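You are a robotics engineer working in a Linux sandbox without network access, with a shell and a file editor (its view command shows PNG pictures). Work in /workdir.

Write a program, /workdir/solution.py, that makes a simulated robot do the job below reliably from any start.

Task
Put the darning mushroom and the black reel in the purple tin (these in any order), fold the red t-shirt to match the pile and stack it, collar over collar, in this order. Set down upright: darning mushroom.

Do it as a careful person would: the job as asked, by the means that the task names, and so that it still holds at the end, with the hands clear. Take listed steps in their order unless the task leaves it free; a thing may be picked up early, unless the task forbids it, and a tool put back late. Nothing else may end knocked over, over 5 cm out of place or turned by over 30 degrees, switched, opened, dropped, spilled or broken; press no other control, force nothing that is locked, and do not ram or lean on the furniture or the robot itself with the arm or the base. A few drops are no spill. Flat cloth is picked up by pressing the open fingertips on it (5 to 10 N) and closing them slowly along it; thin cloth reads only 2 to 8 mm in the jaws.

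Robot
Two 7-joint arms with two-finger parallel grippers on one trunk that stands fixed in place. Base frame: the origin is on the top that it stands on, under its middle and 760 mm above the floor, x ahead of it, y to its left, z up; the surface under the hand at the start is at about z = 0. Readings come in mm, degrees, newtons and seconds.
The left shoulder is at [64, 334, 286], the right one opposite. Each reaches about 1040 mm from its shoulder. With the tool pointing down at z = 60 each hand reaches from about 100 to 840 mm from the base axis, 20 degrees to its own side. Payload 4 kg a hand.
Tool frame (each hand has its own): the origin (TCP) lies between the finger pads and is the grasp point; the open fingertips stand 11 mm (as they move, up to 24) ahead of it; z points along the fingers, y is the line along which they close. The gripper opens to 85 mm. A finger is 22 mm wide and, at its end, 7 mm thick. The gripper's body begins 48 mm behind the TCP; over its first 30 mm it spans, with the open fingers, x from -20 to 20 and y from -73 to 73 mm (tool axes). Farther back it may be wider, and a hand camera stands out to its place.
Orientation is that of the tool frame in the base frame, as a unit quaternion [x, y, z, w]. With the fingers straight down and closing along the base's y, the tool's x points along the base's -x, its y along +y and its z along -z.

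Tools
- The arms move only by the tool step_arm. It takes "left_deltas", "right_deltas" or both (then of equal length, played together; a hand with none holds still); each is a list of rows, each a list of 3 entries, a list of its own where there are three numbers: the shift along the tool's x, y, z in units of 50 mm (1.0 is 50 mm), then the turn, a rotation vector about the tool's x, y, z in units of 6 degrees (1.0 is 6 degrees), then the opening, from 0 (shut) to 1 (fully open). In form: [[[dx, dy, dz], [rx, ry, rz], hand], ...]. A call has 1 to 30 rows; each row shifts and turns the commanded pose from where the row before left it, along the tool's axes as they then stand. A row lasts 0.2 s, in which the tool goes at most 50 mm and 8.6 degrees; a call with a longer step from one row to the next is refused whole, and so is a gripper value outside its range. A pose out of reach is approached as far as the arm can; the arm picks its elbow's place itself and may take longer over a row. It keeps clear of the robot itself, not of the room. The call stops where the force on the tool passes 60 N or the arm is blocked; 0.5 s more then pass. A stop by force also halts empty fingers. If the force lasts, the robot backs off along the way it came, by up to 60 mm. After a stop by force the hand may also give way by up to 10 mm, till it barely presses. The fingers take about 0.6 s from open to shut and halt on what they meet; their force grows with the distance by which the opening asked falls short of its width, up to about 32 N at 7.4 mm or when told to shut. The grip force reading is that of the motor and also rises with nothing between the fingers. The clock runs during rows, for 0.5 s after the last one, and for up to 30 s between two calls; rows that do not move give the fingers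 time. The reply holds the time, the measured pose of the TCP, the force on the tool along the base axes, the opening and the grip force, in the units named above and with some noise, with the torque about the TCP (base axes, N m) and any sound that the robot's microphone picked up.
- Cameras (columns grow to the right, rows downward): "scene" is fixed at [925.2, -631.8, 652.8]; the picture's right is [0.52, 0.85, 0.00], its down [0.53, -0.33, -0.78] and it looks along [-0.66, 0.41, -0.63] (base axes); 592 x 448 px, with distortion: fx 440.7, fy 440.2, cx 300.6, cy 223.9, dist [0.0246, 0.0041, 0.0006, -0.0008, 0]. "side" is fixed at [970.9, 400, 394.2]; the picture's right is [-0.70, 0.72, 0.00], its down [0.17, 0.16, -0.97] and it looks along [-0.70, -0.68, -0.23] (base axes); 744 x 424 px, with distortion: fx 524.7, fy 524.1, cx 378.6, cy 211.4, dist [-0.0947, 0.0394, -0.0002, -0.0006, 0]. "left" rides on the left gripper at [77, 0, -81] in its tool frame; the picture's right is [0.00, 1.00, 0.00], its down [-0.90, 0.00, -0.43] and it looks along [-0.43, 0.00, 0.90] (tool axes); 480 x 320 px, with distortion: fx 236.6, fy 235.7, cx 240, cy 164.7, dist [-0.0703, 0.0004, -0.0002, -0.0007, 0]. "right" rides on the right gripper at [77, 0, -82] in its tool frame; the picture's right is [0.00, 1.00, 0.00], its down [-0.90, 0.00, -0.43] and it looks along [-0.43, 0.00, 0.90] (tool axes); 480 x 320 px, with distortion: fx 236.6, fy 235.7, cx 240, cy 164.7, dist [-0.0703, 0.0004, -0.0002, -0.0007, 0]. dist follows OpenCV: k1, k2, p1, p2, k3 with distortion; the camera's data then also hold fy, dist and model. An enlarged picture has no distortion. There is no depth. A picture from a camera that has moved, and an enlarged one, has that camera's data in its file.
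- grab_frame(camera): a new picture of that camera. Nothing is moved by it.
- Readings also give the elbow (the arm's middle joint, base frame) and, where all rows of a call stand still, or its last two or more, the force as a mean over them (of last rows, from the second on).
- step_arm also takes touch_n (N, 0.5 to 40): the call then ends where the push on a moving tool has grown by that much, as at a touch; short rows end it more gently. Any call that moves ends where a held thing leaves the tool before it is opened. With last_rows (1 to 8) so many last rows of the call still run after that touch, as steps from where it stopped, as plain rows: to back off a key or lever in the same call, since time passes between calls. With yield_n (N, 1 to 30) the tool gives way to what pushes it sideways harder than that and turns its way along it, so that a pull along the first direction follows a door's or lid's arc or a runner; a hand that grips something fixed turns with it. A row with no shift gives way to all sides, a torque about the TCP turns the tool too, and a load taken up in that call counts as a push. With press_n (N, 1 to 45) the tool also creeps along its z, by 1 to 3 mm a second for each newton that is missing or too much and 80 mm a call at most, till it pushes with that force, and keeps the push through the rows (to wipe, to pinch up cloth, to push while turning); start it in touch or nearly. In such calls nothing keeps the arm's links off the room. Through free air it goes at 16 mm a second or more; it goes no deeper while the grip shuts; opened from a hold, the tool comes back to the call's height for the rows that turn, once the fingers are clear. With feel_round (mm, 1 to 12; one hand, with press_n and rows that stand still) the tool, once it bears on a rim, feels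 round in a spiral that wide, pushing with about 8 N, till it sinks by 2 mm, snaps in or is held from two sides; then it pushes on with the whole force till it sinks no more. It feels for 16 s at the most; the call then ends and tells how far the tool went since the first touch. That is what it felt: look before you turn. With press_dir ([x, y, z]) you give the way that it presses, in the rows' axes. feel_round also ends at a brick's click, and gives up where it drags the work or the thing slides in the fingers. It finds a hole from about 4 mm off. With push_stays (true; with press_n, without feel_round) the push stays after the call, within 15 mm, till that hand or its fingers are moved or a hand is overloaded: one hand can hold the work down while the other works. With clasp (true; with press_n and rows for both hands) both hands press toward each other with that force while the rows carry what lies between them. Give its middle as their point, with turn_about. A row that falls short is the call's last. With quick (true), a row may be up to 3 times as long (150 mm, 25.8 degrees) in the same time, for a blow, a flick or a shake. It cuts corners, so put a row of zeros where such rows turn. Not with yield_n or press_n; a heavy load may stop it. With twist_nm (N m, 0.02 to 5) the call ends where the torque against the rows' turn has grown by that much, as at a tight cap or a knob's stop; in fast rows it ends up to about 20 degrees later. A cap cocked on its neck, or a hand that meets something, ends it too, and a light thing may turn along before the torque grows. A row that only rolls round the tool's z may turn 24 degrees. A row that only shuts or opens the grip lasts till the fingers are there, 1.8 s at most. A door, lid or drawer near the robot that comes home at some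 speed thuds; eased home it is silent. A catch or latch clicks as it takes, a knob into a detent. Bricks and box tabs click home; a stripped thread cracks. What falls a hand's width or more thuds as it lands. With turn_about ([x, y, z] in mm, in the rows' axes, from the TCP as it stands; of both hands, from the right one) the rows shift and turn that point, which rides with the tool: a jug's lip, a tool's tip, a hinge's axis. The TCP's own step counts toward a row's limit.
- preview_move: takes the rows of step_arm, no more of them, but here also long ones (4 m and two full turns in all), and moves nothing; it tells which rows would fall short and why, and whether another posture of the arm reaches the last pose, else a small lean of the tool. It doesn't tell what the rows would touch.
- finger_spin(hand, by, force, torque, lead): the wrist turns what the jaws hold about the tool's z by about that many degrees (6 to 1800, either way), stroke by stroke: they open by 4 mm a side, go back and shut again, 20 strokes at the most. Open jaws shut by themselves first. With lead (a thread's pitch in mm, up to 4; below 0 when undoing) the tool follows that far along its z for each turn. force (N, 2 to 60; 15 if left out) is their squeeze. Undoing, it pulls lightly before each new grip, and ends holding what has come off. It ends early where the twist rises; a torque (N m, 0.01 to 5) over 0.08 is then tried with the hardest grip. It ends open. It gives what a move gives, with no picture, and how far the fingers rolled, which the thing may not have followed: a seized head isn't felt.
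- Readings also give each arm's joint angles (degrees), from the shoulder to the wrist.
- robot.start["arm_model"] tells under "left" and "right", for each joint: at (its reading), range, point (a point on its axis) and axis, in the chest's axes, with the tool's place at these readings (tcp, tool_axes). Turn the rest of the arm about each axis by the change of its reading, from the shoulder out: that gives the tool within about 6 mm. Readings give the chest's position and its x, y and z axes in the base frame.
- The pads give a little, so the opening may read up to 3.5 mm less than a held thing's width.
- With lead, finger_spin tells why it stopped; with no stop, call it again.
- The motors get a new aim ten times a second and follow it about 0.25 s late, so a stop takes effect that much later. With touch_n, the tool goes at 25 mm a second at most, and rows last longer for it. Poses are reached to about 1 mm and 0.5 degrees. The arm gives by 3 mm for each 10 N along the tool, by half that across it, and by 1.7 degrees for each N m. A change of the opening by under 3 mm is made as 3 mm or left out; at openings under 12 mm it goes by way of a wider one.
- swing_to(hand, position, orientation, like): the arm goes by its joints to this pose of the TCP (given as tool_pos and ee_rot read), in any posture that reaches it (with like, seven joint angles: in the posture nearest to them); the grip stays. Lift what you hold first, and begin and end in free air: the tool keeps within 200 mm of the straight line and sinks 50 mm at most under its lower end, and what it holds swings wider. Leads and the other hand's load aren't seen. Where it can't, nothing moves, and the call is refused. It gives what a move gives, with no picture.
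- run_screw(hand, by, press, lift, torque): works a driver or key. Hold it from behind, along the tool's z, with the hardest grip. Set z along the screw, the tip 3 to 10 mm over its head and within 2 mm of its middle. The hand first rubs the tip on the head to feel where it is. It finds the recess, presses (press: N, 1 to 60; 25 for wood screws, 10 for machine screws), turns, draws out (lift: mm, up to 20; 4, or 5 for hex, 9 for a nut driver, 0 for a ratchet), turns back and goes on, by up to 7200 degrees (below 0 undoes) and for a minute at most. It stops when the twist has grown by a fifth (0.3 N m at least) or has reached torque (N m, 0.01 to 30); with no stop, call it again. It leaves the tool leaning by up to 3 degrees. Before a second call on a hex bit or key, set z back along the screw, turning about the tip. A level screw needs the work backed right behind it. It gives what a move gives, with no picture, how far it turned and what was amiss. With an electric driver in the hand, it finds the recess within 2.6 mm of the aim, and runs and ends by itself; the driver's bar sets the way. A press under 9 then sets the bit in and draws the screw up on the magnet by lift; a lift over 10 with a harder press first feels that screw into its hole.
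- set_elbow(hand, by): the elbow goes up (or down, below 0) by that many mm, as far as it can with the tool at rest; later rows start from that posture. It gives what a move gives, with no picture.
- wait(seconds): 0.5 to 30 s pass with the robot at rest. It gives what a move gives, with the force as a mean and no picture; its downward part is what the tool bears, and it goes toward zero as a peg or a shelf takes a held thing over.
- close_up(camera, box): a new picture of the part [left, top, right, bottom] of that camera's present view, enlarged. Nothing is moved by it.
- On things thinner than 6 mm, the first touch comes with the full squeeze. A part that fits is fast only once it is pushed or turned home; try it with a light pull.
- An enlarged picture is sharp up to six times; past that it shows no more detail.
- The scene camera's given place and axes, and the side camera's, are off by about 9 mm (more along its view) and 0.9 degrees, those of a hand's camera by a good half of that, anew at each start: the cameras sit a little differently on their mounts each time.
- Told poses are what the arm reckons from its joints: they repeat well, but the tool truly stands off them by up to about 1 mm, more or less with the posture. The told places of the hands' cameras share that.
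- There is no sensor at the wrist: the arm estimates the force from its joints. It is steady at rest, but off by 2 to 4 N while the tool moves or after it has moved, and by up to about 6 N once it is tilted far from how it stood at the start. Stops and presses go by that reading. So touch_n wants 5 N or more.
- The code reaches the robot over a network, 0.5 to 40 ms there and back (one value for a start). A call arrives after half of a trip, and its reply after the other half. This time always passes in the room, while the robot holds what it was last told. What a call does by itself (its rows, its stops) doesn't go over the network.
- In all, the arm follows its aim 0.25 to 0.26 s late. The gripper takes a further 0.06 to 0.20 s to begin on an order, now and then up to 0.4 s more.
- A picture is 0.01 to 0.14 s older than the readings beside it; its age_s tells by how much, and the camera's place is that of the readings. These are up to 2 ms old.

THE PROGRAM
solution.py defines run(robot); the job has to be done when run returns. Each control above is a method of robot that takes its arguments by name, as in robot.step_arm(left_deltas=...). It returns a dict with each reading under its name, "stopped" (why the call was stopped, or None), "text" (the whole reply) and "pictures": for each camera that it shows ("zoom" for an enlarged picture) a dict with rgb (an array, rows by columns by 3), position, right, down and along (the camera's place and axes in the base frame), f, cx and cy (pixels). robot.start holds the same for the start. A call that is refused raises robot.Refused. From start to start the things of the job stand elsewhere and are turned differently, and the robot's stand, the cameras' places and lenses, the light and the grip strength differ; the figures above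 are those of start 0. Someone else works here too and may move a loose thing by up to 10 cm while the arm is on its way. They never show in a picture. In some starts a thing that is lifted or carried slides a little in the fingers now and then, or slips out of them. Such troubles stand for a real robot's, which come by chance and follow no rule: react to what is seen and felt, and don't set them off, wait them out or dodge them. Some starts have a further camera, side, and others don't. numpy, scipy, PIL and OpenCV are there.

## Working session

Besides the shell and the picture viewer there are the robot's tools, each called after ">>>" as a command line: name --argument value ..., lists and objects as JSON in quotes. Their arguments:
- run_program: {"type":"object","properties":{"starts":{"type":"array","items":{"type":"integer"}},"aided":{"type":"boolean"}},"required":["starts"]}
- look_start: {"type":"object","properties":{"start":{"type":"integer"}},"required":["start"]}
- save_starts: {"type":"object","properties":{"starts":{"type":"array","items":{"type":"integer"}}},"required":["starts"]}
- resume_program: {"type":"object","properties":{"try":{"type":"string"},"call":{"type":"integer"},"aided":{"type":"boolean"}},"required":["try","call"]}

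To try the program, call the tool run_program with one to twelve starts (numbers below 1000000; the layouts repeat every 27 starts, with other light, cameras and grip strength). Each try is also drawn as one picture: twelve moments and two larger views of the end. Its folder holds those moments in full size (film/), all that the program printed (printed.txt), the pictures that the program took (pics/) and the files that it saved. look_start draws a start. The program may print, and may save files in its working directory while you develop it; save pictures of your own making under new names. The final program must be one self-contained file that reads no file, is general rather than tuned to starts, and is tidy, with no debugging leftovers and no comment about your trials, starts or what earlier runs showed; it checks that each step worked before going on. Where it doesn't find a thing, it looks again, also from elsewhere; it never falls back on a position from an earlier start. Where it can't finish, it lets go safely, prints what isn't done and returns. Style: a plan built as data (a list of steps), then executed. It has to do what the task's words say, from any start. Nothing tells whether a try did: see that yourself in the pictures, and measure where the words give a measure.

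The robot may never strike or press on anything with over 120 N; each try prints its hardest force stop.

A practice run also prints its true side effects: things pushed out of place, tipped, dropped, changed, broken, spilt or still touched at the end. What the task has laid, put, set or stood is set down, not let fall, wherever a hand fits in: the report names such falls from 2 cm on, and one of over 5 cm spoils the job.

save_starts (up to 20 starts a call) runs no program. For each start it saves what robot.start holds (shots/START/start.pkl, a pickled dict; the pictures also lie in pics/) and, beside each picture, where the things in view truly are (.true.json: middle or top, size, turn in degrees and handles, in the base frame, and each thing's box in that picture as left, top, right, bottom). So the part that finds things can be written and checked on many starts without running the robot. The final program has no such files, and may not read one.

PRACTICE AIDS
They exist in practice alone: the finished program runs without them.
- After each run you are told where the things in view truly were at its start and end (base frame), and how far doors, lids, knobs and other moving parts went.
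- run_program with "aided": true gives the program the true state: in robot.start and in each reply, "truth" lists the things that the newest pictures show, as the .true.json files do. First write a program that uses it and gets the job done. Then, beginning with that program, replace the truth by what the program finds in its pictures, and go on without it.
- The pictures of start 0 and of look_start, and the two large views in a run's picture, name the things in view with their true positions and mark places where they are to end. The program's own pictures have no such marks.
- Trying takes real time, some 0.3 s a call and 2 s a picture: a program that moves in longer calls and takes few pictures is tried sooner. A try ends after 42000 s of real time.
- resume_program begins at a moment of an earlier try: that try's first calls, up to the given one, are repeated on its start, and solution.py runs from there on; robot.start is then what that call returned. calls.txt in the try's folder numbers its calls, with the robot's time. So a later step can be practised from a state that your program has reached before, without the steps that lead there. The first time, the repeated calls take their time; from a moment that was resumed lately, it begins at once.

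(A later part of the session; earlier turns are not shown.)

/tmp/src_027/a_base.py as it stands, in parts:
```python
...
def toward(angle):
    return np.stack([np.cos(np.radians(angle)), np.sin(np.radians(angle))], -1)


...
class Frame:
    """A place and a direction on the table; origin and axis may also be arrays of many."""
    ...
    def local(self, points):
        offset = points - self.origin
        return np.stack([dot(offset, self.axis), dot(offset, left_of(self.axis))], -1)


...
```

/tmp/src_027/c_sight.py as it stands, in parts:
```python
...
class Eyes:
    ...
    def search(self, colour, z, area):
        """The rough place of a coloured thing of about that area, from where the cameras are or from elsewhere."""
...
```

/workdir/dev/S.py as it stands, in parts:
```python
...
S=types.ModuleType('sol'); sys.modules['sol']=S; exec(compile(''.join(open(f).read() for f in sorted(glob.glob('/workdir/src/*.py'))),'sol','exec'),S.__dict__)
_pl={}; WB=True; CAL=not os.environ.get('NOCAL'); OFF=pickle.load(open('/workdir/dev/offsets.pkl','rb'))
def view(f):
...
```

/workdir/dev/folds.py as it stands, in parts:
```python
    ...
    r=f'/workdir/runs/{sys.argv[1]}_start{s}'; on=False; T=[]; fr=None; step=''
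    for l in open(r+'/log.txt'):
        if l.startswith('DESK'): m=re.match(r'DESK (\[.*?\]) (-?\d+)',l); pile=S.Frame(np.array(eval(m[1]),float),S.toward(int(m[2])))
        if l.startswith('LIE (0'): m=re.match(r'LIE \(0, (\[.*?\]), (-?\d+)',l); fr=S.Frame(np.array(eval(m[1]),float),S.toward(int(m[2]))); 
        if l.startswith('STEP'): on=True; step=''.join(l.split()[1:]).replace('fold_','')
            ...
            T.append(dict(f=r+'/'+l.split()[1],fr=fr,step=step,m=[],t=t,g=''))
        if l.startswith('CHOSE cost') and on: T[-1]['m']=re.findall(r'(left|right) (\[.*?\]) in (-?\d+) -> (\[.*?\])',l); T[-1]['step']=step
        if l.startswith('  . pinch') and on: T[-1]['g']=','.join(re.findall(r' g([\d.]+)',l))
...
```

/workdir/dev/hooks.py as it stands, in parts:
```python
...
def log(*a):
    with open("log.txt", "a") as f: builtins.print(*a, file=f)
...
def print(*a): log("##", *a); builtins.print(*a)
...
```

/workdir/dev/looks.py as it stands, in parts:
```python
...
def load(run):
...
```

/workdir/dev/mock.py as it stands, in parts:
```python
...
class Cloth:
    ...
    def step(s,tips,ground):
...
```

```bash
cd /workdir; cat src/b_arms.py
```

```text
# ---------------------------------------------------------------- the arms

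UPPER_ARM, FOREARM, WRIST_TO_TCP, FINGERTIP = 421.0, 314.0, 310.0, 24.0
HAND_BALLS = np.array([
    (0, 0, 5, 16), (0, 0, -28, 26), (0, 42, -60, 28), (0, -42, -60, 28), (0, 0, -100, 42), (80, 0, -92, 25),
    (-50, 0, -112, 20), (56, 26, -152, 26), (56, -26, -152, 26), (0, 0, -155, 46), (0, 0, -210, 46),
    (0, 0, -260, 50), (0, 0, -310, 58)], float)
FOREARM_BALLS = np.array([(0.22, 52), (0.48, 58), (0.74, 68), (1.0, 80)])
UPPER_BALLS = np.array([(0.0, 60), (0.27, 60), (0.52, 66), (0.76, 72)])
RADII = np.r_[HAND_BALLS[:, 3], FOREARM_BALLS[:, 1], UPPER_BALLS[:, 1]]
TILT_CHANGES = np.array([t for t in itertools.product(np.arange(-77.0, 78, 7), repeat=2) if np.hypot(*t) < 80])
FEASIBLE, TRANSIT_HEIGHT, CLUTTER_HEIGHT, GIVE = 6.0, 180.0, 70.0, 0.3


def other_hand(hand):
    return HANDS[hand == "left"]


def tool_axes(yaw, tilts):
    tilts = np.atleast_2d(tilts)
    lean = Rotation.from_rotvec(np.c_[tilts[:, 1], -tilts[:, 0], np.zeros(len(tilts))], degrees=True)
    c, s = toward(yaw)
    return lean.as_matrix() @ np.array([[c, s, 0], [s, -c, 0], [0, 0, -1]])


def axes_of(pose):
    return tool_axes(pose[YAW], pose[TILT])[0]


def tcp_of(pose):
    return pose[:3] - FINGERTIP * axes_of(pose)[:, 2]


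def finger_length(gap):
    """How far the fingertips stand ahead of the TCP at this opening."""
    return FINGERTIP - 57 * (1 - np.sqrt(1 - ((gap / 2 - 5) / 57) ** 2))


def lean_of(pose):
    """How far the fingers lean about their closing line."""
    return pose[TILT] @ toward(pose[YAW])


def moved(pose, by=(0.0, 0.0), up=0.0, gap=None):
    return np.r_[pose[:2] + by, pose[2] + up, pose[3:6], pose[GAP] if gap is None else gap]


@dataclass
class Aim:
    """Where a hand has to be; the planner picks a tilt near the liked one, out of `tilts` if these are given."""
    point: np.ndarray
    yaw: float
    gap: float = 0.0
    liked: tuple = (0.0, 0.0)
    tilts: np.ndarray = None
    extra: np.ndarray = 0.0

    def choices(self):
        return self.liked + TILT_CHANGES if self.tilts is None else np.atleast_2d(self.tilts)

    def leans(self):
        return self.choices() @ toward(self.yaw)

    def steadied(self, pose, weight):
        """The aim with a cost for leaning otherwise than in this pose, and a smaller one for pitching."""
        pitches = self.choices() @ toward(self.yaw + 90)
        return replace(self, extra=self.extra + weight * ((self.leans() - lean_of(pose)) ** 2 + pitches ** 2 / 4))

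    def pose(self, index):
        point = self.point if self.point.ndim == 1 else self.point[index]
        return np.r_[point, self.yaw, self.choices()[index], self.gap]


class Planner:
    """Rates and chooses hand poses by the reach of the arms and by the room around them."""

    def __init__(self, start):
        self.shoulder = {}
        for hand in HANDS:
            joints = np.array(start["arm_model"][hand]["point"]) + start["chest position"]
            self.shoulder[hand] = np.r_[joints[0, :2], joints[1, 2]]
        self.columns = [(s[:2], 50.0, s[2] + 50) for s in self.shoulder.values()]
        self.columns += [(np.zeros(2), 60.0, 135.0), (np.zeros(2), 25.0, 1500.0)]
        self.heights = lambda points: CLUTTER_HEIGHT
        self.radii, self.levels = np.arange(10.0, 1300, 10), np.arange(0.0, 601, 50)
        radial = np.c_[np.arange(-45.0, 71, 5), np.zeros(24)]
        spots = np.stack(np.meshgrid(self.radii, [0.0], self.levels, indexing="ij"), -1)[:, 0, :, None]
        strain = self.posture(np.r_[0, 0, self.shoulder["left"][2]], spots, tool_axes(0, radial), 0)[0]
        self.reach_table = (strain + (radial[:, 0] / 50) ** 2).min(-1)

    @staticmethod
    def posture(shoulder, point, axes, yaw):
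        """Strain, elbow and wrist of an arm that holds its elbow up."""
        fingers = axes[..., 2]
        wrist = point - (FINGERTIP + WRIST_TO_TCP) * fingers
        span = wrist - shoulder
        length, radius = norm(span), norm(span[..., :2])
        out = unit(span * [1, 1, 0])
        reach = length.clip(120, UPPER_ARM + FOREARM - 1)
        rise = np.arctan2(span[..., 2], radius) + np.arccos(
            (UPPER_ARM ** 2 + reach ** 2 - FOREARM ** 2) / (2 * UPPER_ARM * reach))
        elbow = shoulder + UPPER_ARM * (np.cos(rise)[..., None] * out + np.sin(rise)[..., None] * [0, 0, 1])
        forearm = unit(wrist - elbow)
        hinge = unit(np.cross(forearm, fingers))
        bend = np.degrees(np.arccos(dot(forearm, fingers).clip(-1, 1)))
        swing = np.degrees(np.arccos(dot(hinge, np.cross([0, 0, 1], out)).clip(-1, 1)))
        roll = np.degrees(np.arctan2(dot(axes[..., 0], hinge), dot(axes[..., 0], np.cross(fingers, hinge))))
        turn = yaw - heading(span)
        roll = np.abs(turn + wrap(roll - turn))
        strain = (over(length - 680, 22) + over(length - 716, 4) + over(305 - length, 25) + over(200 - radius, 80)
                  + over(bend - 100, 8) + over(30 - bend, 12) + over(swing - 50, 25) + over(roll - 140, 13))
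        return strain, elbow, wrist

    def joints(self, hand, pose):
        """Rough joint angles of the posture in which the planner expects an arm to hold this pose."""
        shoulder, axes, sign = self.shoulder[hand], axes_of(pose), -1 if hand == "left" else 1
        _, elbow, wrist = self.posture(shoulder, pose[:3], axes, pose[YAW])
        links = unit([(0, 0, 1), elbow - shoulder, wrist - elbow, axes[:, 2]])
        lift, elbow_bend, wrist_bend = np.degrees(np.arccos(dot(links[1:], links[:-1])))
        plane, lift = heading(wrist - shoulder), lift * np.sign((elbow - shoulder)[:2] @ (wrist - shoulder)[:2])
        return [sign * plane, lift, 0, elbow_bend, 0, wrist_bend, sign * np.clip(pose[YAW] - plane, -170, 170)]

    def reach(self, hand, points, z):
        """A quick rating of many places for one hand, whose arm has to pass the pole and the other arm's foot."""
        shoulder, column = self.shoulder[hand][:2], self.reach_table[:, np.abs(self.levels - z).argmin()]
        span = points - shoulder
        nearest = shoulder + span * (dot(-shoulder, span) / dot(span, span)).clip(0, 1)[..., None]
        return (np.interp(norm(span), self.radii, column) + over(125 - norm(nearest), 25)
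                + over(260 - norm(points - self.shoulder[other_hand(hand)][:2]), 50))

    def reach_of_either(self, points):
        return np.minimum(*(self.reach(hand, points, 0) for hand in HANDS))

    def reach_of_both(self, left, right, z=0):
        """A quick rating of many pairs of places, which also keeps the arms from crossing."""
        from_left, from_right = (unit((left + right) / 2 - self.shoulder[hand][:2]) for hand in HANDS)
        crossing = np.abs(wrap(heading(left - right) - heading(from_right - from_left)))
        return self.reach("left", left, z) + self.reach("right", right, z) + over(crossing - 35, 28)

    def bearing(self, hand, point):
        return heading(np.asarray(point)[:2] - self.shoulder[hand][:2])

    def options(self, hand, aim):
        """For each tilt that an aim leaves to choose, the balls that make up the arm and the cost."""
        tilts = aim.choices()
        axes, shoulder = tool_axes(aim.yaw, tilts), self.shoulder[hand]
        cost, elbow, wrist = self.posture(shoulder, aim.point, axes, aim.yaw)
        balls = np.concatenate([
            aim.point[..., None, :] + (HAND_BALLS[:, :3] - [0, 0, FINGERTIP]) @ axes.transpose(0, 2, 1),
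            wrist[:, None] + FOREARM_BALLS[:, :1] * (elbow - wrist)[:, None],
            shoulder + UPPER_BALLS[:, :1] * (elbow - shoulder)[:, None]], 1)
        for centre, radius, top in self.columns:
            part = slice(-len(UPPER_BALLS) if np.allclose(centre, shoulder[:2]) else None)
            room = np.hypot((norm(balls[:, part, :2] - centre) - radius).clip(0), (balls[:, part, 2] - top).clip(0))
            cost = cost + over(30 - (room - RADII[part]).min(1), 10)
        part = slice(2, len(HAND_BALLS) + 2)
        cost = cost + over(10 - (balls[:, part, 2] - RADII[part] - self.heights(balls[:, part, :2])).min(1), 6)
        return balls, cost + aim.extra + (norm(tilts - aim.liked) / 50) ** 2 + over(norm(tilts) - 78, 3)

    @staticmethod
    def clash(balls, others, margin=42):
        squares = dot(balls, balls)[..., None] + dot(others, others) - 2 * balls @ others.T
        room = np.sqrt(squares.clip(0)) - RADII[:, None] - RADII
        return over(margin - room.min((1, 2)), margin / 3.2)

    def balls(self, hand, pose):
        return self.options(hand, Aim(pose[:3], pose[YAW], tilts=pose[TILT]))[0][0]

    def fit(self, aims, standing=None):
        """Poses for the aimed hands and their cost, with any other hand standing where it is."""
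        options = {hand: self.options(hand, aim) for hand, aim in aims.items()}
        pick = {hand: cost.argmin() for hand, (_, cost) in options.items()}
        balls = {hand: self.balls(hand, pose) for hand, pose in (standing or {}).items() if hand not in aims}
        balls.update({hand: options[hand][0][pick[hand]] for hand in aims})
        clash = self.clash(balls["left"][None], balls["right"])[0] if len(balls) == 2 else 0.0
        for weight in (0.03, 0.2, 1.0) if clash > 0.05 else ():
            for hand, (shapes, cost) in options.items():
                clashes = self.clash(shapes, balls[other_hand(hand)])
                pick[hand] = (cost + weight * clashes).argmin()
                balls[hand], clash = shapes[pick[hand]], clashes[pick[hand]]
        poses = {hand: aim.pose(pick[hand]) for hand, aim in aims.items()}
        return poses, clash + sum(options[hand][1][pick[hand]] for hand in aims)

    def raised(self, hand, pose):
        """The pose lifted into free air."""
        if pose[2] >= TRANSIT_HEIGHT:
            return pose
        return self.fit({hand: Aim(np.r_[pose[:2], TRANSIT_HEIGHT], pose[YAW], pose[GAP], pose[TILT])})[0][hand]

    def ease(self, start, waypoints):
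        """The way with poses put in whose tilts keep the arms in reach and apart."""
        way = []
        for end in waypoints:
            change = {hand: pose - start[hand] for hand, pose in end.items()}
            count = 2 + int(max(max(norm(d[:3]) / 110, abs(d[YAW]) / 45) for d in change.values()))
            for share in np.arange(1, count) / count:
                midway = {hand: start[hand] + share * d for hand, d in change.items()}
                way.append(self.fit({h: Aim(p[:3], p[YAW], p[GAP], p[TILT]) for h, p in midway.items()}, start)[0])
            way.append(end)
            start = {**start, **end}
        return way

    def rests(self, hand, gap):
        """Raised poses ahead of a hand's own shoulder."""
        return [self.fit({hand: Aim(np.r_[self.shoulder[hand][:2] + radius * toward(angle), 420], angle, gap)})[0][hand]
                for angle in np.arange(-45.0, 46, 15) for radius in (380, 500)]

    def aside(self, hand, pose, others, sight=None):
        """The nearest pose that keeps a hand from the other arm's poses and from a camera's lines of sight."""
        poses = [self.raised(hand, pose)] + self.rests(hand, pose[GAP])
        balls = np.array([self.balls(hand, rest) for rest in poses])
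        cost = norm(np.array(poses)[:, :3] - pose[:3]) / 500
        cost += 4 * np.max([self.clash(balls, self.balls(other_hand(hand), other), 80) for other in others], 0)
        if sight is not None:
            room = norm(balls[:, :, None] - sight) - RADII[:, None]
            cost += over(35 - room.min((1, 2)), 20)
        return poses[cost.argmin()]

    def routes(self, start, goal):
        """Lists of (hand, pose) that take the hands to the goal one at a time, those with most room first."""
        def crowding(legs):
            poses, worst = dict(start), 0.0
            for hand, pose in legs:
                other = self.balls(other_hand(hand), poses[other_hand(hand)])
                sweep = np.array([self.balls(hand, midway) for midway in np.linspace(poses[hand], pose, 6)[1:]])
                worst, poses[hand] = max(worst, self.clash(sweep, other).max()), pose
            return worst + 2 * len(legs)

        routes = [[(hand, goal[hand]) for hand in order] for order in itertools.permutations(goal)]
        for hand in goal:
            other = other_hand(hand)
            rests = self.rests(other, start[other][GAP])
            rest = self.aside(other, rests[len(rests) // 2], [start[hand], goal[hand]])
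            routes.append([(other, rest), (hand, goal[hand]), (other, goal.get(other, start[other]))])
        return sorted(routes, key=crowding)


class Arms:
    """Moves the hands through poses and tells when they do not get there."""

    def __init__(self, robot, planner):
        self.robot, self.planner, self.reply = robot, planner, robot.start
        self.pose = {}
        self.accept_measured()

    def measured(self, hand, near_yaw=None):
        axes = Rotation.from_quat(self.reply[hand + "_ee_rot"]).as_matrix()
        point = self.reply[hand + "_tool_pos"] + FINGERTIP * axes[:, 2]
        tilt = unit(axes[:2, 2]) * np.degrees(np.arccos(np.clip(-axes[2, 2], -1, 1)))
        yaw = -heading(axes[:, 0] @ tool_axes(0, tilt)[0])
        near_yaw = self.planner.bearing(hand, point) if near_yaw is None else near_yaw
        return np.r_[point, near_yaw + wrap(yaw - near_yaw), tilt, self.gap(hand)]

    def accept_measured(self):
        for hand in HANDS:
            old = self.pose.get(hand)
            pose = self.measured(hand, None if old is None else old[YAW])
            self.pose[hand] = pose if old is None else moved(pose, gap=old[GAP])

    def gap(self, hand):
        return float(self.reply[hand + "_finger_gap"])

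    def force(self, hand):
        return np.array(self.reply[hand + "_ft_force"], float)

    def now(self, hand):
        return moved(self.measured(hand, self.pose[hand][YAW]), gap=self.pose[hand][GAP])

    def commanded(self, hand):
        """The pose last sent, or the measured one if the hand is farther off than its load explains."""
        shift, turn = self.row(self.pose[hand], self.now(hand))
        astray = max(norm(shift), 1.5 * norm(turn)) > 2.5 + 0.4 * norm(self.force(hand))
        return self.now(hand) if astray else self.pose[hand]

    @staticmethod
    def row(before, after):
        axes = axes_of(before)
        return ((tcp_of(after) - tcp_of(before)) @ axes,
                Rotation.from_matrix(axes.T @ axes_of(after)).as_rotvec(degrees=True))

    def travel(self, goal, later=(), sight=None):
        """Goes through free air; a hand with no goal makes room for this and the later poses of the other."""
        if len(goal) == 1:
            (hand, pose), = goal.items()
            idle = other_hand(hand)
            rest = self.planner.aside(idle, self.pose[idle], [pose] + [poses[hand] for poses in later], sight)
            goal = goal if np.allclose(rest, self.pose[idle]) else {**goal, idle: rest}
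        low = {hand: self.planner.raised(hand, self.pose[hand]) for hand in HANDS if self.pose[hand][2] < 140}
        if low:
            with suppress(Shortfall):
                self.move(low)
        for legs in self.planner.routes(self.pose, {hand: self.planner.raised(hand, goal[hand]) for hand in goal}):
            if all(self.swing(hand, pose) or self.slide(hand, pose) for hand, pose in legs):
                break
        else:
            raise Shortfall("there is no free way for the arms")
        if not all(np.allclose(pose, self.pose[hand]) for hand, pose in goal.items()):
            self.move(goal)

    def swing(self, hand, pose):
        """Takes a hand to a pose by its joints; tells whether the arm found a way."""
        try:
            self.reply = self.robot.swing_to(
                hand=hand, position=tcp_of(pose).tolist(), like=list(map(float, self.planner.joints(hand, pose))),
                orientation=Rotation.from_matrix(axes_of(pose)).as_quat().tolist())
        except self.robot.Refused:
            return False
        self.pose[hand] = moved(pose, gap=self.pose[hand][GAP])
        if self.reply["stopped"]:
            self.accept_measured()
            raise Trouble(self.reply["stopped"])
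        return True

    def slide(self, hand, pose):
        """Takes a hand to a pose in a straight line, if nothing of the robot is in the way; tells whether it did."""
        way = self.planner.ease(self.pose, [{hand: pose}])
        return self.can_follow(way) and self.move(*way)

    def can_follow(self, waypoints):
        """Whether the arms, as they now stand, would get through these waypoints with a slight shortfall at most."""
        track = [waypoints[k] for k in np.unique(np.linspace(0, len(waypoints) - 1, 30).round().astype(int))]
        try:
            text = self.robot.preview_move(**self.deltas(track, limited=False))["text"]
        except self.robot.Refused:
            return True
        shortfalls = re.findall(r"row ([\d, ]+)\(.*?short by ([\d.]+) mm and ([\d.]+) degrees", text)
        return all(rows.count(",") < 3 and float(mm) < 12 and float(degrees) < 10 for rows, mm, degrees in shortfalls)

    def carry(self, waypoints, step=40.0):
        self.move(*self.planner.ease(self.pose, waypoints), step=step)

    def come_down(self, poses):
        """Lowers the hands slowly to these poses, or till they bear on something."""
        if not self.move(poses, step=5, touch_n=10) and len(poses) > 1:
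            for hand in [hand for hand in poses if self.force(hand)[2] < 6]:
                self.move({hand: poses[hand]}, step=5, touch_n=10)

    def shift(self, hands, by=(0.0, 0.0), up=0.0, gap=None, **options):
        return self.move({hand: moved(self.pose[hand], by, up, gap) for hand in hands}, **options)

    def rows(self, start, end, step, least):
        """Poses from start to end, so close together that each is one row."""
        count = least
        while True:
            leg = [{h: start[h] + (end[h] - start[h]) * k / count for h in start} for k in range(count + 1)]
            steps = [self.row(a[h], b[h]) for a, b in zip(leg, leg[1:]) for h in start]
            excess = max(max(norm(shift) / step, norm(turn) / 8.2) for shift, turn in steps)
            if excess <= 1:
                return leg[1:]
            count = max(count + 1, int(count * excess))

    def move(self, *waypoints, step=46.0, rows=1, **options):
        """Runs through waypoints ({hand: pose}); returns False if a touch that was asked for ended it."""
        hands = [hand for hand in HANDS if any(hand in waypoint for waypoint in waypoints)]
        track = [{hand: self.pose[hand] for hand in hands}]
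        for waypoint in waypoints:
            track += self.rows(track[-1], {**track[-1], **waypoint}, step, rows)
        for part in np.array_split(np.array(track[1:]), -(-(len(track) - 1) // 30)):
            self.reply = self.robot.step_arm(**self.deltas(part), **options)
            self.pose.update(part[-1])
            if self.reply["stopped"]:
                self.accept_measured()
                if "touch_n" in options:
                    return False
                raise Trouble(self.reply["stopped"])
            if max(norm(self.now(hand)[:3] - self.pose[hand][:3]) for hand in hands) > 25:
                self.accept_measured()
                raise Shortfall("a hand did not reach its pose")
        return True

    def deltas(self, track, limited=True):
        """The rows of a call that leads through these poses."""
        deltas = {}
        for hand in track[0]:
            poses = [self.commanded(hand)] + [poses[hand] for poses in track]
            deltas[hand + "_deltas"] = [
                [list(shift / max(50.0, limited * norm(shift) * 1.004)),
                 list(turn / max(6.0, limited * norm(turn) / 1.425)), float(np.clip(after[GAP] / OPEN, 0, 1))]
                for (shift, turn), after in zip(map(self.row, poses, poses[1:]), poses[1:])]
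        return deltas
```

```bash
cd /workdir; PX=200 C=8 python3 dev/folds.py 027 1082,1083,1084,1085,1087,1088
```

```text
(no output)
```

View /workdir/view/a.png

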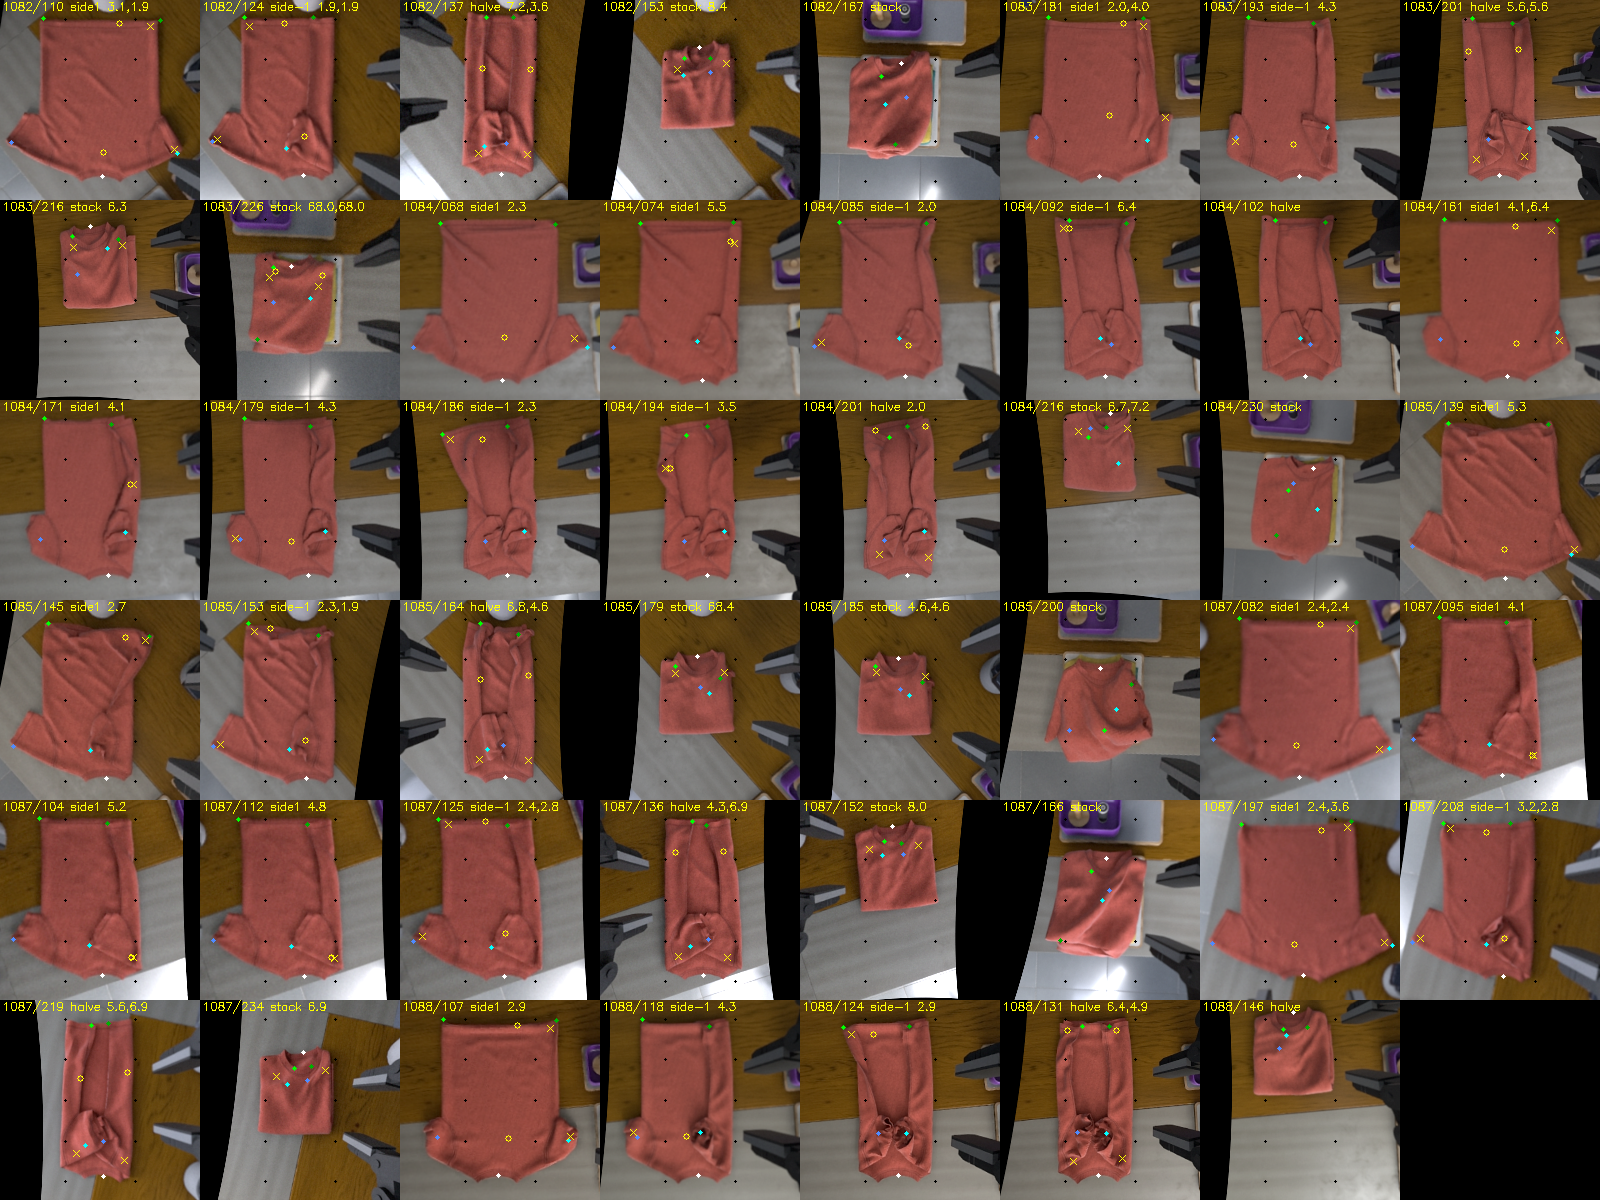

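```bash
cd /workdir; cat > /tmp/t2.py <<'E'
import sys,re,glob,pickle; sys.path.insert(0,'/workdir/dev')
from S import *
U=(30,70,140,220,290,330,385)
print(U)
for r in sorted(glob.glob('runs/027_start*')):
    on=False;step=''
    for l in open(r+'/log.txt'):
        if l.startswith('LIE (0'): m=re.match(r'LIE \(0, (\[.*?\]), (-?\d+)',l); fr=S.Frame(np.array(eval(m[1]),float),S.toward(int(m[2])))
        if l.startswith('STEP'): on=True; step=''.join(l.split()[1:]).replace('fold_','')
        if l.startswith('TRY'): on=False
        if l.startswith('CHOSE cost') and on and 'side' in step: print('        move',[ (h[0],np.rint(fr.local(np.array(eval(a)))).astype(int).tolist(),np.rint(fr.local(np.array(eval(b))[:2])).astype(int).tolist()) for h,a,i,b in re.findall(r'(left|right) (\[.*?\]) in (-?\d+) -> (\[.*?\])',l)])
        if l.startswith('LOOK') and on and step!='stack':
            o=fr.local(pickle.load(open(r+'/'+l.split()[1][:-4]+'.note','rb'))['outline'])
            if np.ptp(o[:,0])<330: continue
            L=[int(o[abs(o[:,0]-u)<6,1].max()) if (abs(o[:,0]-u)<6).any() else 0 for u in U]; R=[int(-o[abs(o[:,0]-u)<6,1].min()) if (abs(o[:,0]-u)<6).any() else 0 for u in U]
            t=np.array(eval(re.search(r'truth (\[\[.*\]\])',l)[1]))[:,:2]
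            print(r[-4:],l.split()[1][:4],step.ljust(7),'L',L,'R',R,'W' if step=='halve' else '',[a+b for a,b in zip(L,R)] if step=='halve' else '','hem',int(o[:,0].min()),np.rint(fr.local(t[:2])).astype(int).tolist())
E
python3 /tmp/t2.py
```

```text
(30, 70, 140, 220, 290, 330, 385)
1080 p219 side1   L [156, 159, 162, 167, 185, 189, 174] R [158, 158, 159, 159, 188, 184, 168]   hem 1 [[1, -155], [7, 153]]
        move [('l', [25, 133], [18, 46]), ('r', [323, 167], [329, 45])]
1082 p110 side1   L [157, 158, 159, 161, 191, 215, 162] R [163, 160, 158, 161, 226, 250, 174]   hem 3 [[-1, -154], [3, 163]]
        move [('l', [352, 200], [359, 9]), ('r', [19, 135], [12, 52])]
1082 p120 side1   L [93, 92, 92, 87, 88, 88, 89] R [159, 156, 155, 157, 224, 245, 166]   hem -5 [[-5, -152], [-5, 36]]
1082 p124 side-1  L [93, 92, 92, 87, 88, 89, 90] R [160, 157, 155, 157, 223, 245, 165]   hem -5 [[-5, -152], [-5, 36]]
        move [('l', [325, -223], [318, 11]), ('r', [21, -139], [13, -42])]
1082 p134 side-1  L [100, 100, 100, 94, 94, 93, 91] R [89, 93, 92, 91, 93, 96, 99]   hem -16 [[-4, -38], [-4, 35]]
1082 p137 halve   L [99, 99, 98, 92, 91, 91, 89] R [90, 94, 93, 93, 95, 97, 99] W [189, 193, 191, 185, 186, 188, 188] hem -15 [[-4, -38], [-4, 35]]
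1083 p181 side1   L [137, 140, 148, 156, 187, 183, 173] R [149, 150, 152, 155, 191, 198, 179]   hem 0 [[-5, -140], [-2, 116]]
        move [('l', [20, 115], [13, 62]), ('r', [266, 176], [259, 24])]
1083 p191 side1   L [84, 88, 95, 97, 95, 98, 100] R [148, 151, 153, 156, 193, 200, 186]   hem -1 [[-5, -140], [12, 34]]
1083 p193 side-1  L [85, 90, 95, 97, 94, 98, 100] R [150, 151, 153, 155, 191, 197, 179]   hem -2 [[-5, -140], [12, 34]]
        move [('r', [330, -175], [339, -20])]
1083 p200 side-1  L [84, 90, 93, 95, 94, 96, 97] R [100, 98, 96, 92, 89, 86, 84]   hem -1 [[-2, -77], [13, 34]]
1083 p201 halve   L [83, 88, 92, 93, 92, 95, 97] R [100, 98, 96, 92, 87, 86, 84] W [183, 186, 188, 185, 179, 181, 181] hem -1 [[-2, -77], [13, 34]]
1084 p068 side1   L [157, 157, 157, 159, 216, 220, 169] R [162, 155, 155, 158, 210, 233, 168]   hem 1 [[12, -162], [15, 148]]
        move [('r', [323, 199], [319, 12])]
1084 p074 side1   L [112, 112, 107, 106, 101, 101, 99] R [165, 159, 159, 164, 216, 242, 181]   hem 4 [[11, -161], [10, 88]]
        move [('r', [65, 91], [61, 80])]
1084 p082 side1   L [94, 81, 94, 108, 110, 110, 112] R [164, 157, 156, 156, 211, 234, 159]   hem -2 [[9, -165], [13, 71]]
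1084 p085 side-1  L [94, 81, 94, 108, 109, 110, 112] R [163, 157, 157, 156, 213, 234, 160]   hem -2 [[9, -165], [13, 71]]
        move [('r', [332, -213], [340, 20])]
1084 p092 side-1  L [92, 81, 95, 109, 110, 111, 113] R [121, 117, 109, 103, 96, 96, 94]   hem -7 [[4, -83], [12, 70]]
        move [('r', [25, -100], [26, -84])]
1084 p098 side-1  L [88, 80, 91, 105, 108, 109, 111] R [103, 109, 111, 109, 103, 102, 101]   hem -11 [[5, -68], [8, 68]]
1084 p099 halve   L [88, 79, 92, 104, 108, 108, 110] R [102, 106, 108, 107, 100, 100, 99] W [190, 185, 200, 211, 208, 208, 209] hem -8 [[5, -68], [8, 68]]
1084 p102 halve   L [88, 79, 92, 106, 108, 108, 110] R [104, 108, 110, 109, 102, 102, 100] W [192, 187, 202, 215, 210, 210, 210] hem -10 [[5, -68], [8, 68]]
1084 p161 side1   L [158, 157, 160, 163, 171, 181, 169] R [163, 163, 160, 159, 202, 205, 176]   hem 3 [[0, -151], [5, 153]]
        move [('l', [30, 137], [21, 41]), ('r', [327, 160], [336, 45])]
1084 p171 side1   L [94, 101, 109, 109, 100, 97, 88] R [156, 155, 152, 149, 195, 193, 154]   hem -8 [[-1, -150], [15, 30]]
        move [('r', [177, 90], [176, 80])]
1084 p178 side1   L [91, 96, 94, 98, 99, 98, 90] R [156, 155, 152, 150, 196, 193, 154]   hem -3 [[-1, -150], [19, 27]]
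1084 p179 side-1  L [92, 95, 93, 98, 99, 98, 90] R [156, 155, 151, 150, 196, 194, 156]   hem -5 [[-1, -150], [19, 27]]
        move [('r', [321, -175], [332, -24])]
1084 p186 side-1  L [85, 91, 92, 97, 98, 96, 86] R [141, 153, 122, 88, 88, 93, 97]   hem -7 [[42, -156], [21, 20]]
        move [('r', [55, -135], [56, -50])]
1084 p194 side-1  L [82, 87, 89, 94, 93, 92, 84] R [106, 107, 116, 94, 95, 100, 104]   hem -3 [[44, -37], [22, 19]]
        move [('r', [134, -95], [134, -82])]
1084 p200 side-1  L [85, 91, 92, 97, 100, 96, 87] R [99, 98, 83, 90, 90, 93, 97]   hem -6 [[51, -31], [22, 19]]
1084 p201 halve   L [84, 91, 92, 97, 98, 95, 86] R [98, 97, 83, 89, 89, 93, 95] W [182, 188, 175, 186, 187, 188, 181] hem -6 [[51, -31], [22, 19]]
1085 p139 side1   L [148, 155, 155, 163, 191, 214, 155] R [151, 156, 157, 156, 222, 243, 169]   hem 5 [[11, -139], [16, 130]]
        move [('l', [351, 199], [359, 17]), ('r', [21, 125], [15, 64])]
        move [('r', [351, 199], [352, 11])]
1085 p145 side1   L [116, 141, 109, 91, 90, 91, 90] R [151, 154, 156, 155, 218, 241, 167]   hem 11 [[11, -139], [47, 133]]
        move [('l', [58, 122], [51, 69])]
1085 p152 side1   L [88, 82, 91, 95, 96, 95, 92] R [146, 151, 152, 152, 211, 236, 180]   hem 17 [[11, -139], [44, 47]]
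1085 p153 side-1  L [86, 82, 91, 95, 95, 94, 92] R [146, 151, 152, 152, 211, 236, 179]   hem 18 [[11, -139], [44, 47]]
        move [('l', [338, -216], [328, 13]), ('r', [35, -125], [27, -81])]
1085 p163 side-1  L [88, 82, 90, 94, 94, 93, 91] R [89, 95, 100, 98, 95, 96, 95]   hem 11 [[11, -53], [43, 48]]
1085 p164 halve   L [89, 82, 91, 94, 93, 93, 91] R [87, 96, 100, 97, 96, 97, 95] W [176, 178, 191, 191, 189, 190, 186] hem 9 [[11, -53], [43, 48]]
1087 p082 side1   L [157, 157, 157, 159, 218, 226, 190] R [158, 156, 159, 162, 224, 234, 166]   hem -1 [[-2, -165], [10, 150]]
        move [('l', [24, 135], [16, 53]), ('r', [353, 213], [342, -10])]
1087 p095 side1   L [87, 89, 97, 101, 106, 108, 110] R [158, 157, 158, 161, 221, 232, 162]   hem -4 [[-4, -164], [10, 17]]
        move [('l', [367, 88], [367, 85])]
1087 p104 side1   L [86, 90, 99, 104, 108, 109, 109] R [159, 158, 158, 159, 221, 232, 162]   hem -3 [[-2, -166], [13, 19]]
        move [('l', [373, 88], [373, 85])]
1087 p112 side1   L [88, 92, 101, 107, 111, 112, 113] R [160, 158, 156, 156, 217, 230, 162]   hem -2 [[2, -168], [16, 19]]
        move [('l', [376, 91], [375, 85])]
1087 p121 side1   L [87, 92, 102, 107, 111, 113, 113] R [161, 157, 156, 156, 218, 230, 161]   hem 0 [[2, -168], [17, 19]]
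1087 p125 side-1  L [87, 92, 102, 107, 112, 113, 112] R [161, 157, 155, 156, 218, 230, 161]   hem -1 [[2, -168], [17, 19]]
        move [('l', [16, -141], [7, -40]), ('r', [318, -212], [310, 15])]
1087 p135 side-1  L [84, 89, 99, 105, 109, 111, 111] R [92, 94, 95, 94, 93, 94, 93]   hem 0 [[8, -23], [16, 17]]
1087 p136 halve   L [83, 89, 100, 104, 109, 110, 111] R [93, 95, 95, 95, 93, 95, 94] W [176, 184, 195, 199, 202, 205, 205] hem 0 [[8, -23], [16, 17]]
1087 p197 side1   L [150, 152, 158, 161, 228, 248, 191] R [162, 167, 160, 159, 225, 243, 170]   hem 5 [[15, -160], [6, 139]]
        move [('l', [332, 227], [339, -15]), ('r', [24, 128], [32, 56])]
1087 p207 side1   L [89, 90, 91, 87, 89, 88, 84] R [161, 163, 156, 155, 224, 239, 164]   hem 5 [[13, -155], [13, 27]]
1087 p208 side-1  L [93, 94, 94, 90, 91, 91, 87] R [158, 160, 153, 152, 223, 236, 159]   hem 3 [[13, -155], [13, 27]]
        move [('l', [323, -216], [323, 11]), ('r', [26, -135], [36, -38])]
1087 p218 side-1  L [89, 90, 90, 88, 89, 89, 85] R [90, 93, 97, 100, 102, 105, 105]   hem 4 [[18, -23], [12, 22]]
1087 p219 halve   L [88, 88, 90, 86, 88, 88, 84] R [89, 93, 96, 100, 102, 105, 105] W [177, 181, 186, 186, 190, 193, 189] hem 1 [[18, -23], [12, 22]]
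1088 p107 side1   L [157, 155, 158, 160, 202, 208, 168] R [157, 158, 156, 157, 202, 199, 176]   hem 5 [[1, -155], [5, 152]]
        move [('l', [26, 136], [17, 46]), ('r', [317, 188], [322, 22])]
1088 p117 side1   L [80, 85, 89, 90, 86, 86, 83] R [159, 159, 157, 157, 199, 198, 179]   hem 2 [[2, -155], [20, 24]]
1088 p118 side-1  L [79, 84, 88, 90, 86, 86, 83] R [160, 160, 158, 158, 201, 199, 179]   hem -1 [[2, -155], [20, 24]]
        move [('r', [307, -182], [317, -39])]
1088 p124 side-1  L [79, 83, 87, 90, 87, 86, 84] R [153, 143, 115, 111, 109, 111, 111]   hem -1 [[23, -153], [21, 23]]
        move [('r', [41, -131], [41, -72])]
1088 p130 side-1  L [78, 83, 87, 90, 86, 86, 84] R [108, 114, 118, 115, 111, 112, 111]   hem -2 [[21, -49], [21, 23]]
1088 p131 halve   L [79, 83, 88, 89, 87, 86, 84] R [107, 112, 117, 113, 110, 111, 110] W [186, 195, 205, 202, 197, 197, 194] hem 0 [[21, -49], [21, 23]]
1091 p067 side1   L [159, 158, 159, 156, 185, 168, 161] R [156, 158, 154, 151, 188, 189, 164]   hem 2 [[15, -160], [9, 158]]
        move [('l', [22, 139], [12, 45]), ('r', [288, 164], [283, 45])]
1091 p080 side1   L [91, 94, 101, 102, 109, 110, 111] R [162, 160, 154, 149, 186, 181, 160]   hem -4 [[16, -165], [10, 35]]
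        move [('r', [352, 91], [352, 90])]
1091 p089 side1   L [92, 95, 102, 103, 108, 109, 114] R [161, 161, 153, 148, 187, 182, 157]   hem -4 [[19, -166], [11, 33]]
        move [('r', [399, 95], [399, 91])]
1091 p098 side1   L [92, 94, 102, 105, 112, 113, 112] R [163, 161, 153, 146, 187, 178, 153]   hem -3 [[20, -167], [12, 33]]
1091 p101 side-1  L [93, 95, 103, 106, 111, 114, 113] R [164, 160, 152, 147, 186, 177, 154]   hem -3 [[20, -167], [12, 33]]
        move [('r', [311, -164], [304, -24])]
1091 p110 side-1  L [91, 96, 103, 106, 111, 114, 113] R [154, 142, 108, 97, 86, 85, 82]   hem -4 [[47, -160], [12, 32]]
        move [('r', [48, -136], [40, -36])]
1091 p116 side-1  L [91, 94, 101, 104, 109, 110, 109] R [96, 100, 100, 103, 92, 91, 86]   hem -2 [[35, -33], [12, 32]]
1091 p117 halve   L [89, 94, 99, 104, 107, 110, 109] R [96, 98, 100, 101, 92, 89, 86] W [185, 192, 199, 205, 199, 199, 195] hem 0 [[35, -33], [12, 32]]
1091 p120 halve   L [89, 94, 99, 104, 107, 110, 109] R [98, 100, 102, 103, 94, 91, 86] W [187, 194, 201, 207, 201, 201, 195] hem -2 [[35, -33], [12, 32]]
1091 p190 side1   L [157, 157, 155, 153, 191, 201, 161] R [156, 158, 160, 160, 182, 196, 176]   hem 1 [[16, -156], [16, 156]]
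        move [('l', [32, 136], [22, 47]), ('r', [357, 194], [356, 8])]
1091 p202 side1   L [85, 89, 93, 91, 93, 93, 95] R [160, 158, 158, 158, 178, 192, 172]   hem -4 [[17, -160], [10, 30]]
1091 p204 side-1  L [86, 90, 92, 90, 92, 94, 96] R [161, 159, 159, 157, 179, 193, 175]   hem -6 [[17, -160], [10, 30]]
        move [('r', [361, -179], [362, -20])]
1091 p210 side-1  L [85, 89, 93, 89, 91, 93, 93] R [118, 114, 108, 102, 94, 94, 90]   hem -4 [[12, -84], [10, 30]]
        move [('r', [27, -96], [20, -76])]
1091 p217 side-1  L [81, 85, 89, 87, 89, 89, 89] R [98, 110, 112, 106, 100, 98, 94]   hem -6 [[15, -66], [10, 26]]
1091 p218 halve   L [82, 86, 88, 86, 88, 90, 90] R [95, 109, 111, 105, 99, 97, 93] W [177, 195, 199, 191, 187, 187, 183] hem -3 [[15, -66], [10, 26]]
1091 p224 halve   L [0, 111, 109, 101, 97, 91, 85] R [0, 78, 94, 94, 90, 92, 96] W [0, 189, 203, 195, 187, 183, 181] hem 49 [[57, -42], [64, 59]]
1092 p102 side1   L [159, 159, 160, 163, 183, 183, 174] R [159, 156, 153, 155, 192, 190, 172]   hem 0 [[-3, -159], [-6, 157]]
        move [('r', [319, 165], [320, 49])]
1092 p109 side1   L [140, 133, 126, 116, 108, 105, 97] R [159, 155, 152, 154, 191, 189, 164]   hem 0 [[-2, -159], [-4, 130]]
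        move [('r', [20, 121], [15, 64])]
1092 p116 side1   L [100, 107, 118, 118, 109, 105, 96] R [155, 152, 149, 153, 191, 189, 161]   hem 0 [[-3, -155], [15, 51]]
        move [('r', [177, 100], [167, 83])]
1092 p123 side1   L [101, 107, 107, 108, 106, 105, 97] R [156, 153, 149, 153, 191, 189, 160]   hem 1 [[-3, -155], [12, 56]]
1092 p125 side-1  L [101, 106, 107, 108, 106, 105, 97] R [156, 153, 149, 153, 191, 189, 160]   hem 1 [[-3, -155], [12, 56]]
        move [('r', [346, -171], [354, -22])]
1092 p132 side-1  L [101, 106, 108, 110, 108, 106, 98] R [156, 148, 127, 86, 82, 80, 75]   hem 1 [[24, -159], [12, 53]]
        move [('r', [48, -134], [48, -38])]
1092 p138 side-1  L [100, 107, 109, 110, 108, 106, 98] R [94, 99, 94, 89, 83, 79, 75]   hem 1 [[32, -35], [11, 50]]
1092 p140 halve   L [100, 106, 109, 111, 108, 106, 97] R [92, 99, 94, 89, 83, 79, 74] W [192, 205, 203, 200, 191, 185, 171] hem 2 [[32, -35], [11, 50]]
1095 p182 side1   L [153, 159, 158, 159, 202, 191, 172] R [150, 152, 157, 160, 189, 215, 171]   hem -1 [[-1, -143], [50, 133]]
        move [('l', [51, 138], [43, 42]), ('r', [288, 181], [280, 28])]
1095 p192 side1   L [79, 84, 86, 89, 89, 87, 85] R [151, 153, 156, 159, 189, 214, 170]   hem -3 [[-1, -143], [23, 25]]
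1095 p194 side-1  L [81, 86, 88, 91, 90, 87, 85] R [150, 152, 156, 159, 189, 215, 168]   hem -5 [[-1, -143], [23, 25]]
        move [('r', [346, -198], [355, -16])]
1095 p201 side-1  L [80, 86, 89, 91, 91, 88, 88] R [110, 108, 104, 97, 102, 105, 107]   hem -6 [[8, -81], [24, 24]]
1095 p202 halve   L [81, 87, 89, 92, 91, 89, 89] R [108, 106, 103, 96, 101, 104, 106] W [189, 193, 192, 188, 192, 193, 195] hem -6 [[8, -81], [24, 24]]
1096 p095 side1   L [156, 158, 157, 157, 195, 225, 149] R [161, 159, 159, 154, 200, 211, 186]   hem 0 [[10, -155], [10, 143]]
        move [('l', [320, 205], [313, 4]), ('r', [30, 134], [24, 52])]
1096 p105 side1   L [81, 88, 98, 106, 104, 105, 103] R [159, 160, 159, 155, 199, 207, 183]   hem -2 [[10, -155], [37, 26]]
1096 p106 side-1  L [81, 90, 98, 107, 105, 106, 103] R [160, 159, 159, 154, 199, 208, 180]   hem -3 [[10, -155], [37, 26]]
        move [('l', [25, -139], [16, -47]), ('r', [335, -187], [336, -8])]
1096 p116 side-1  L [83, 92, 100, 109, 108, 110, 107] R [79, 83, 84, 83, 84, 87, 88]   hem -4 [[21, 3], [36, 27]]
1096 p117 halve   L [84, 91, 101, 109, 109, 110, 108] R [78, 83, 84, 83, 85, 86, 87] W [162, 174, 185, 192, 194, 196, 195] hem -5 [[21, 3], [36, 27]]
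1100 p080 side1   L [158, 157, 160, 161, 179, 172, 165] R [160, 161, 161, 161, 190, 203, 176]   hem 0 [[1, -156], [12, 158]]
        move [('l', [305, 161], [312, 36]), ('r', [26, 137], [15, 46])]
1100 p090 side1   L [93, 97, 98, 94, 89, 87, 81] R [160, 160, 160, 159, 188, 202, 176]   hem -2 [[1, -156], [11, 39]]
1100 p092 side-1  L [95, 98, 98, 94, 90, 87, 82] R [159, 158, 159, 159, 187, 200, 175]   hem -2 [[1, -156], [11, 39]]
        move [('r', [332, -179], [342, -36])]
1100 p099 side-1  L [95, 98, 99, 96, 90, 87, 83] R [115, 110, 105, 102, 96, 97, 95]   hem -9 [[-2, -75], [12, 39]]
        move [('r', [15, -95], [10, -69])]
1100 p105 side-1  L [91, 95, 96, 93, 90, 87, 83] R [97, 100, 104, 103, 98, 98, 97]   hem -6 [[6, -48], [9, 36]]
1100 p106 halve   L [90, 95, 95, 93, 90, 87, 82] R [96, 100, 103, 102, 97, 98, 96] W [186, 195, 198, 195, 187, 185, 178] hem -5 [[6, -48], [9, 36]]
1100 p238 side1   L [161, 160, 160, 163, 196, 187, 165] R [158, 160, 161, 159, 186, 191, 177]   hem 6 [[11, -152], [8, 164]]
        move [('l', [24, 140], [17, 39]), ('r', [295, 174], [300, 32])]
1100 p248 side1   L [78, 80, 82, 82, 78, 77, 75] R [157, 161, 162, 158, 185, 191, 179]   hem 3 [[11, -152], [20, 5]]
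1100 p251 side-1  L [78, 80, 82, 83, 78, 77, 76] R [158, 160, 162, 159, 185, 188, 179]   hem 2 [[11, -152], [20, 5]]
        move [('r', [325, -166], [334, -59])]
```

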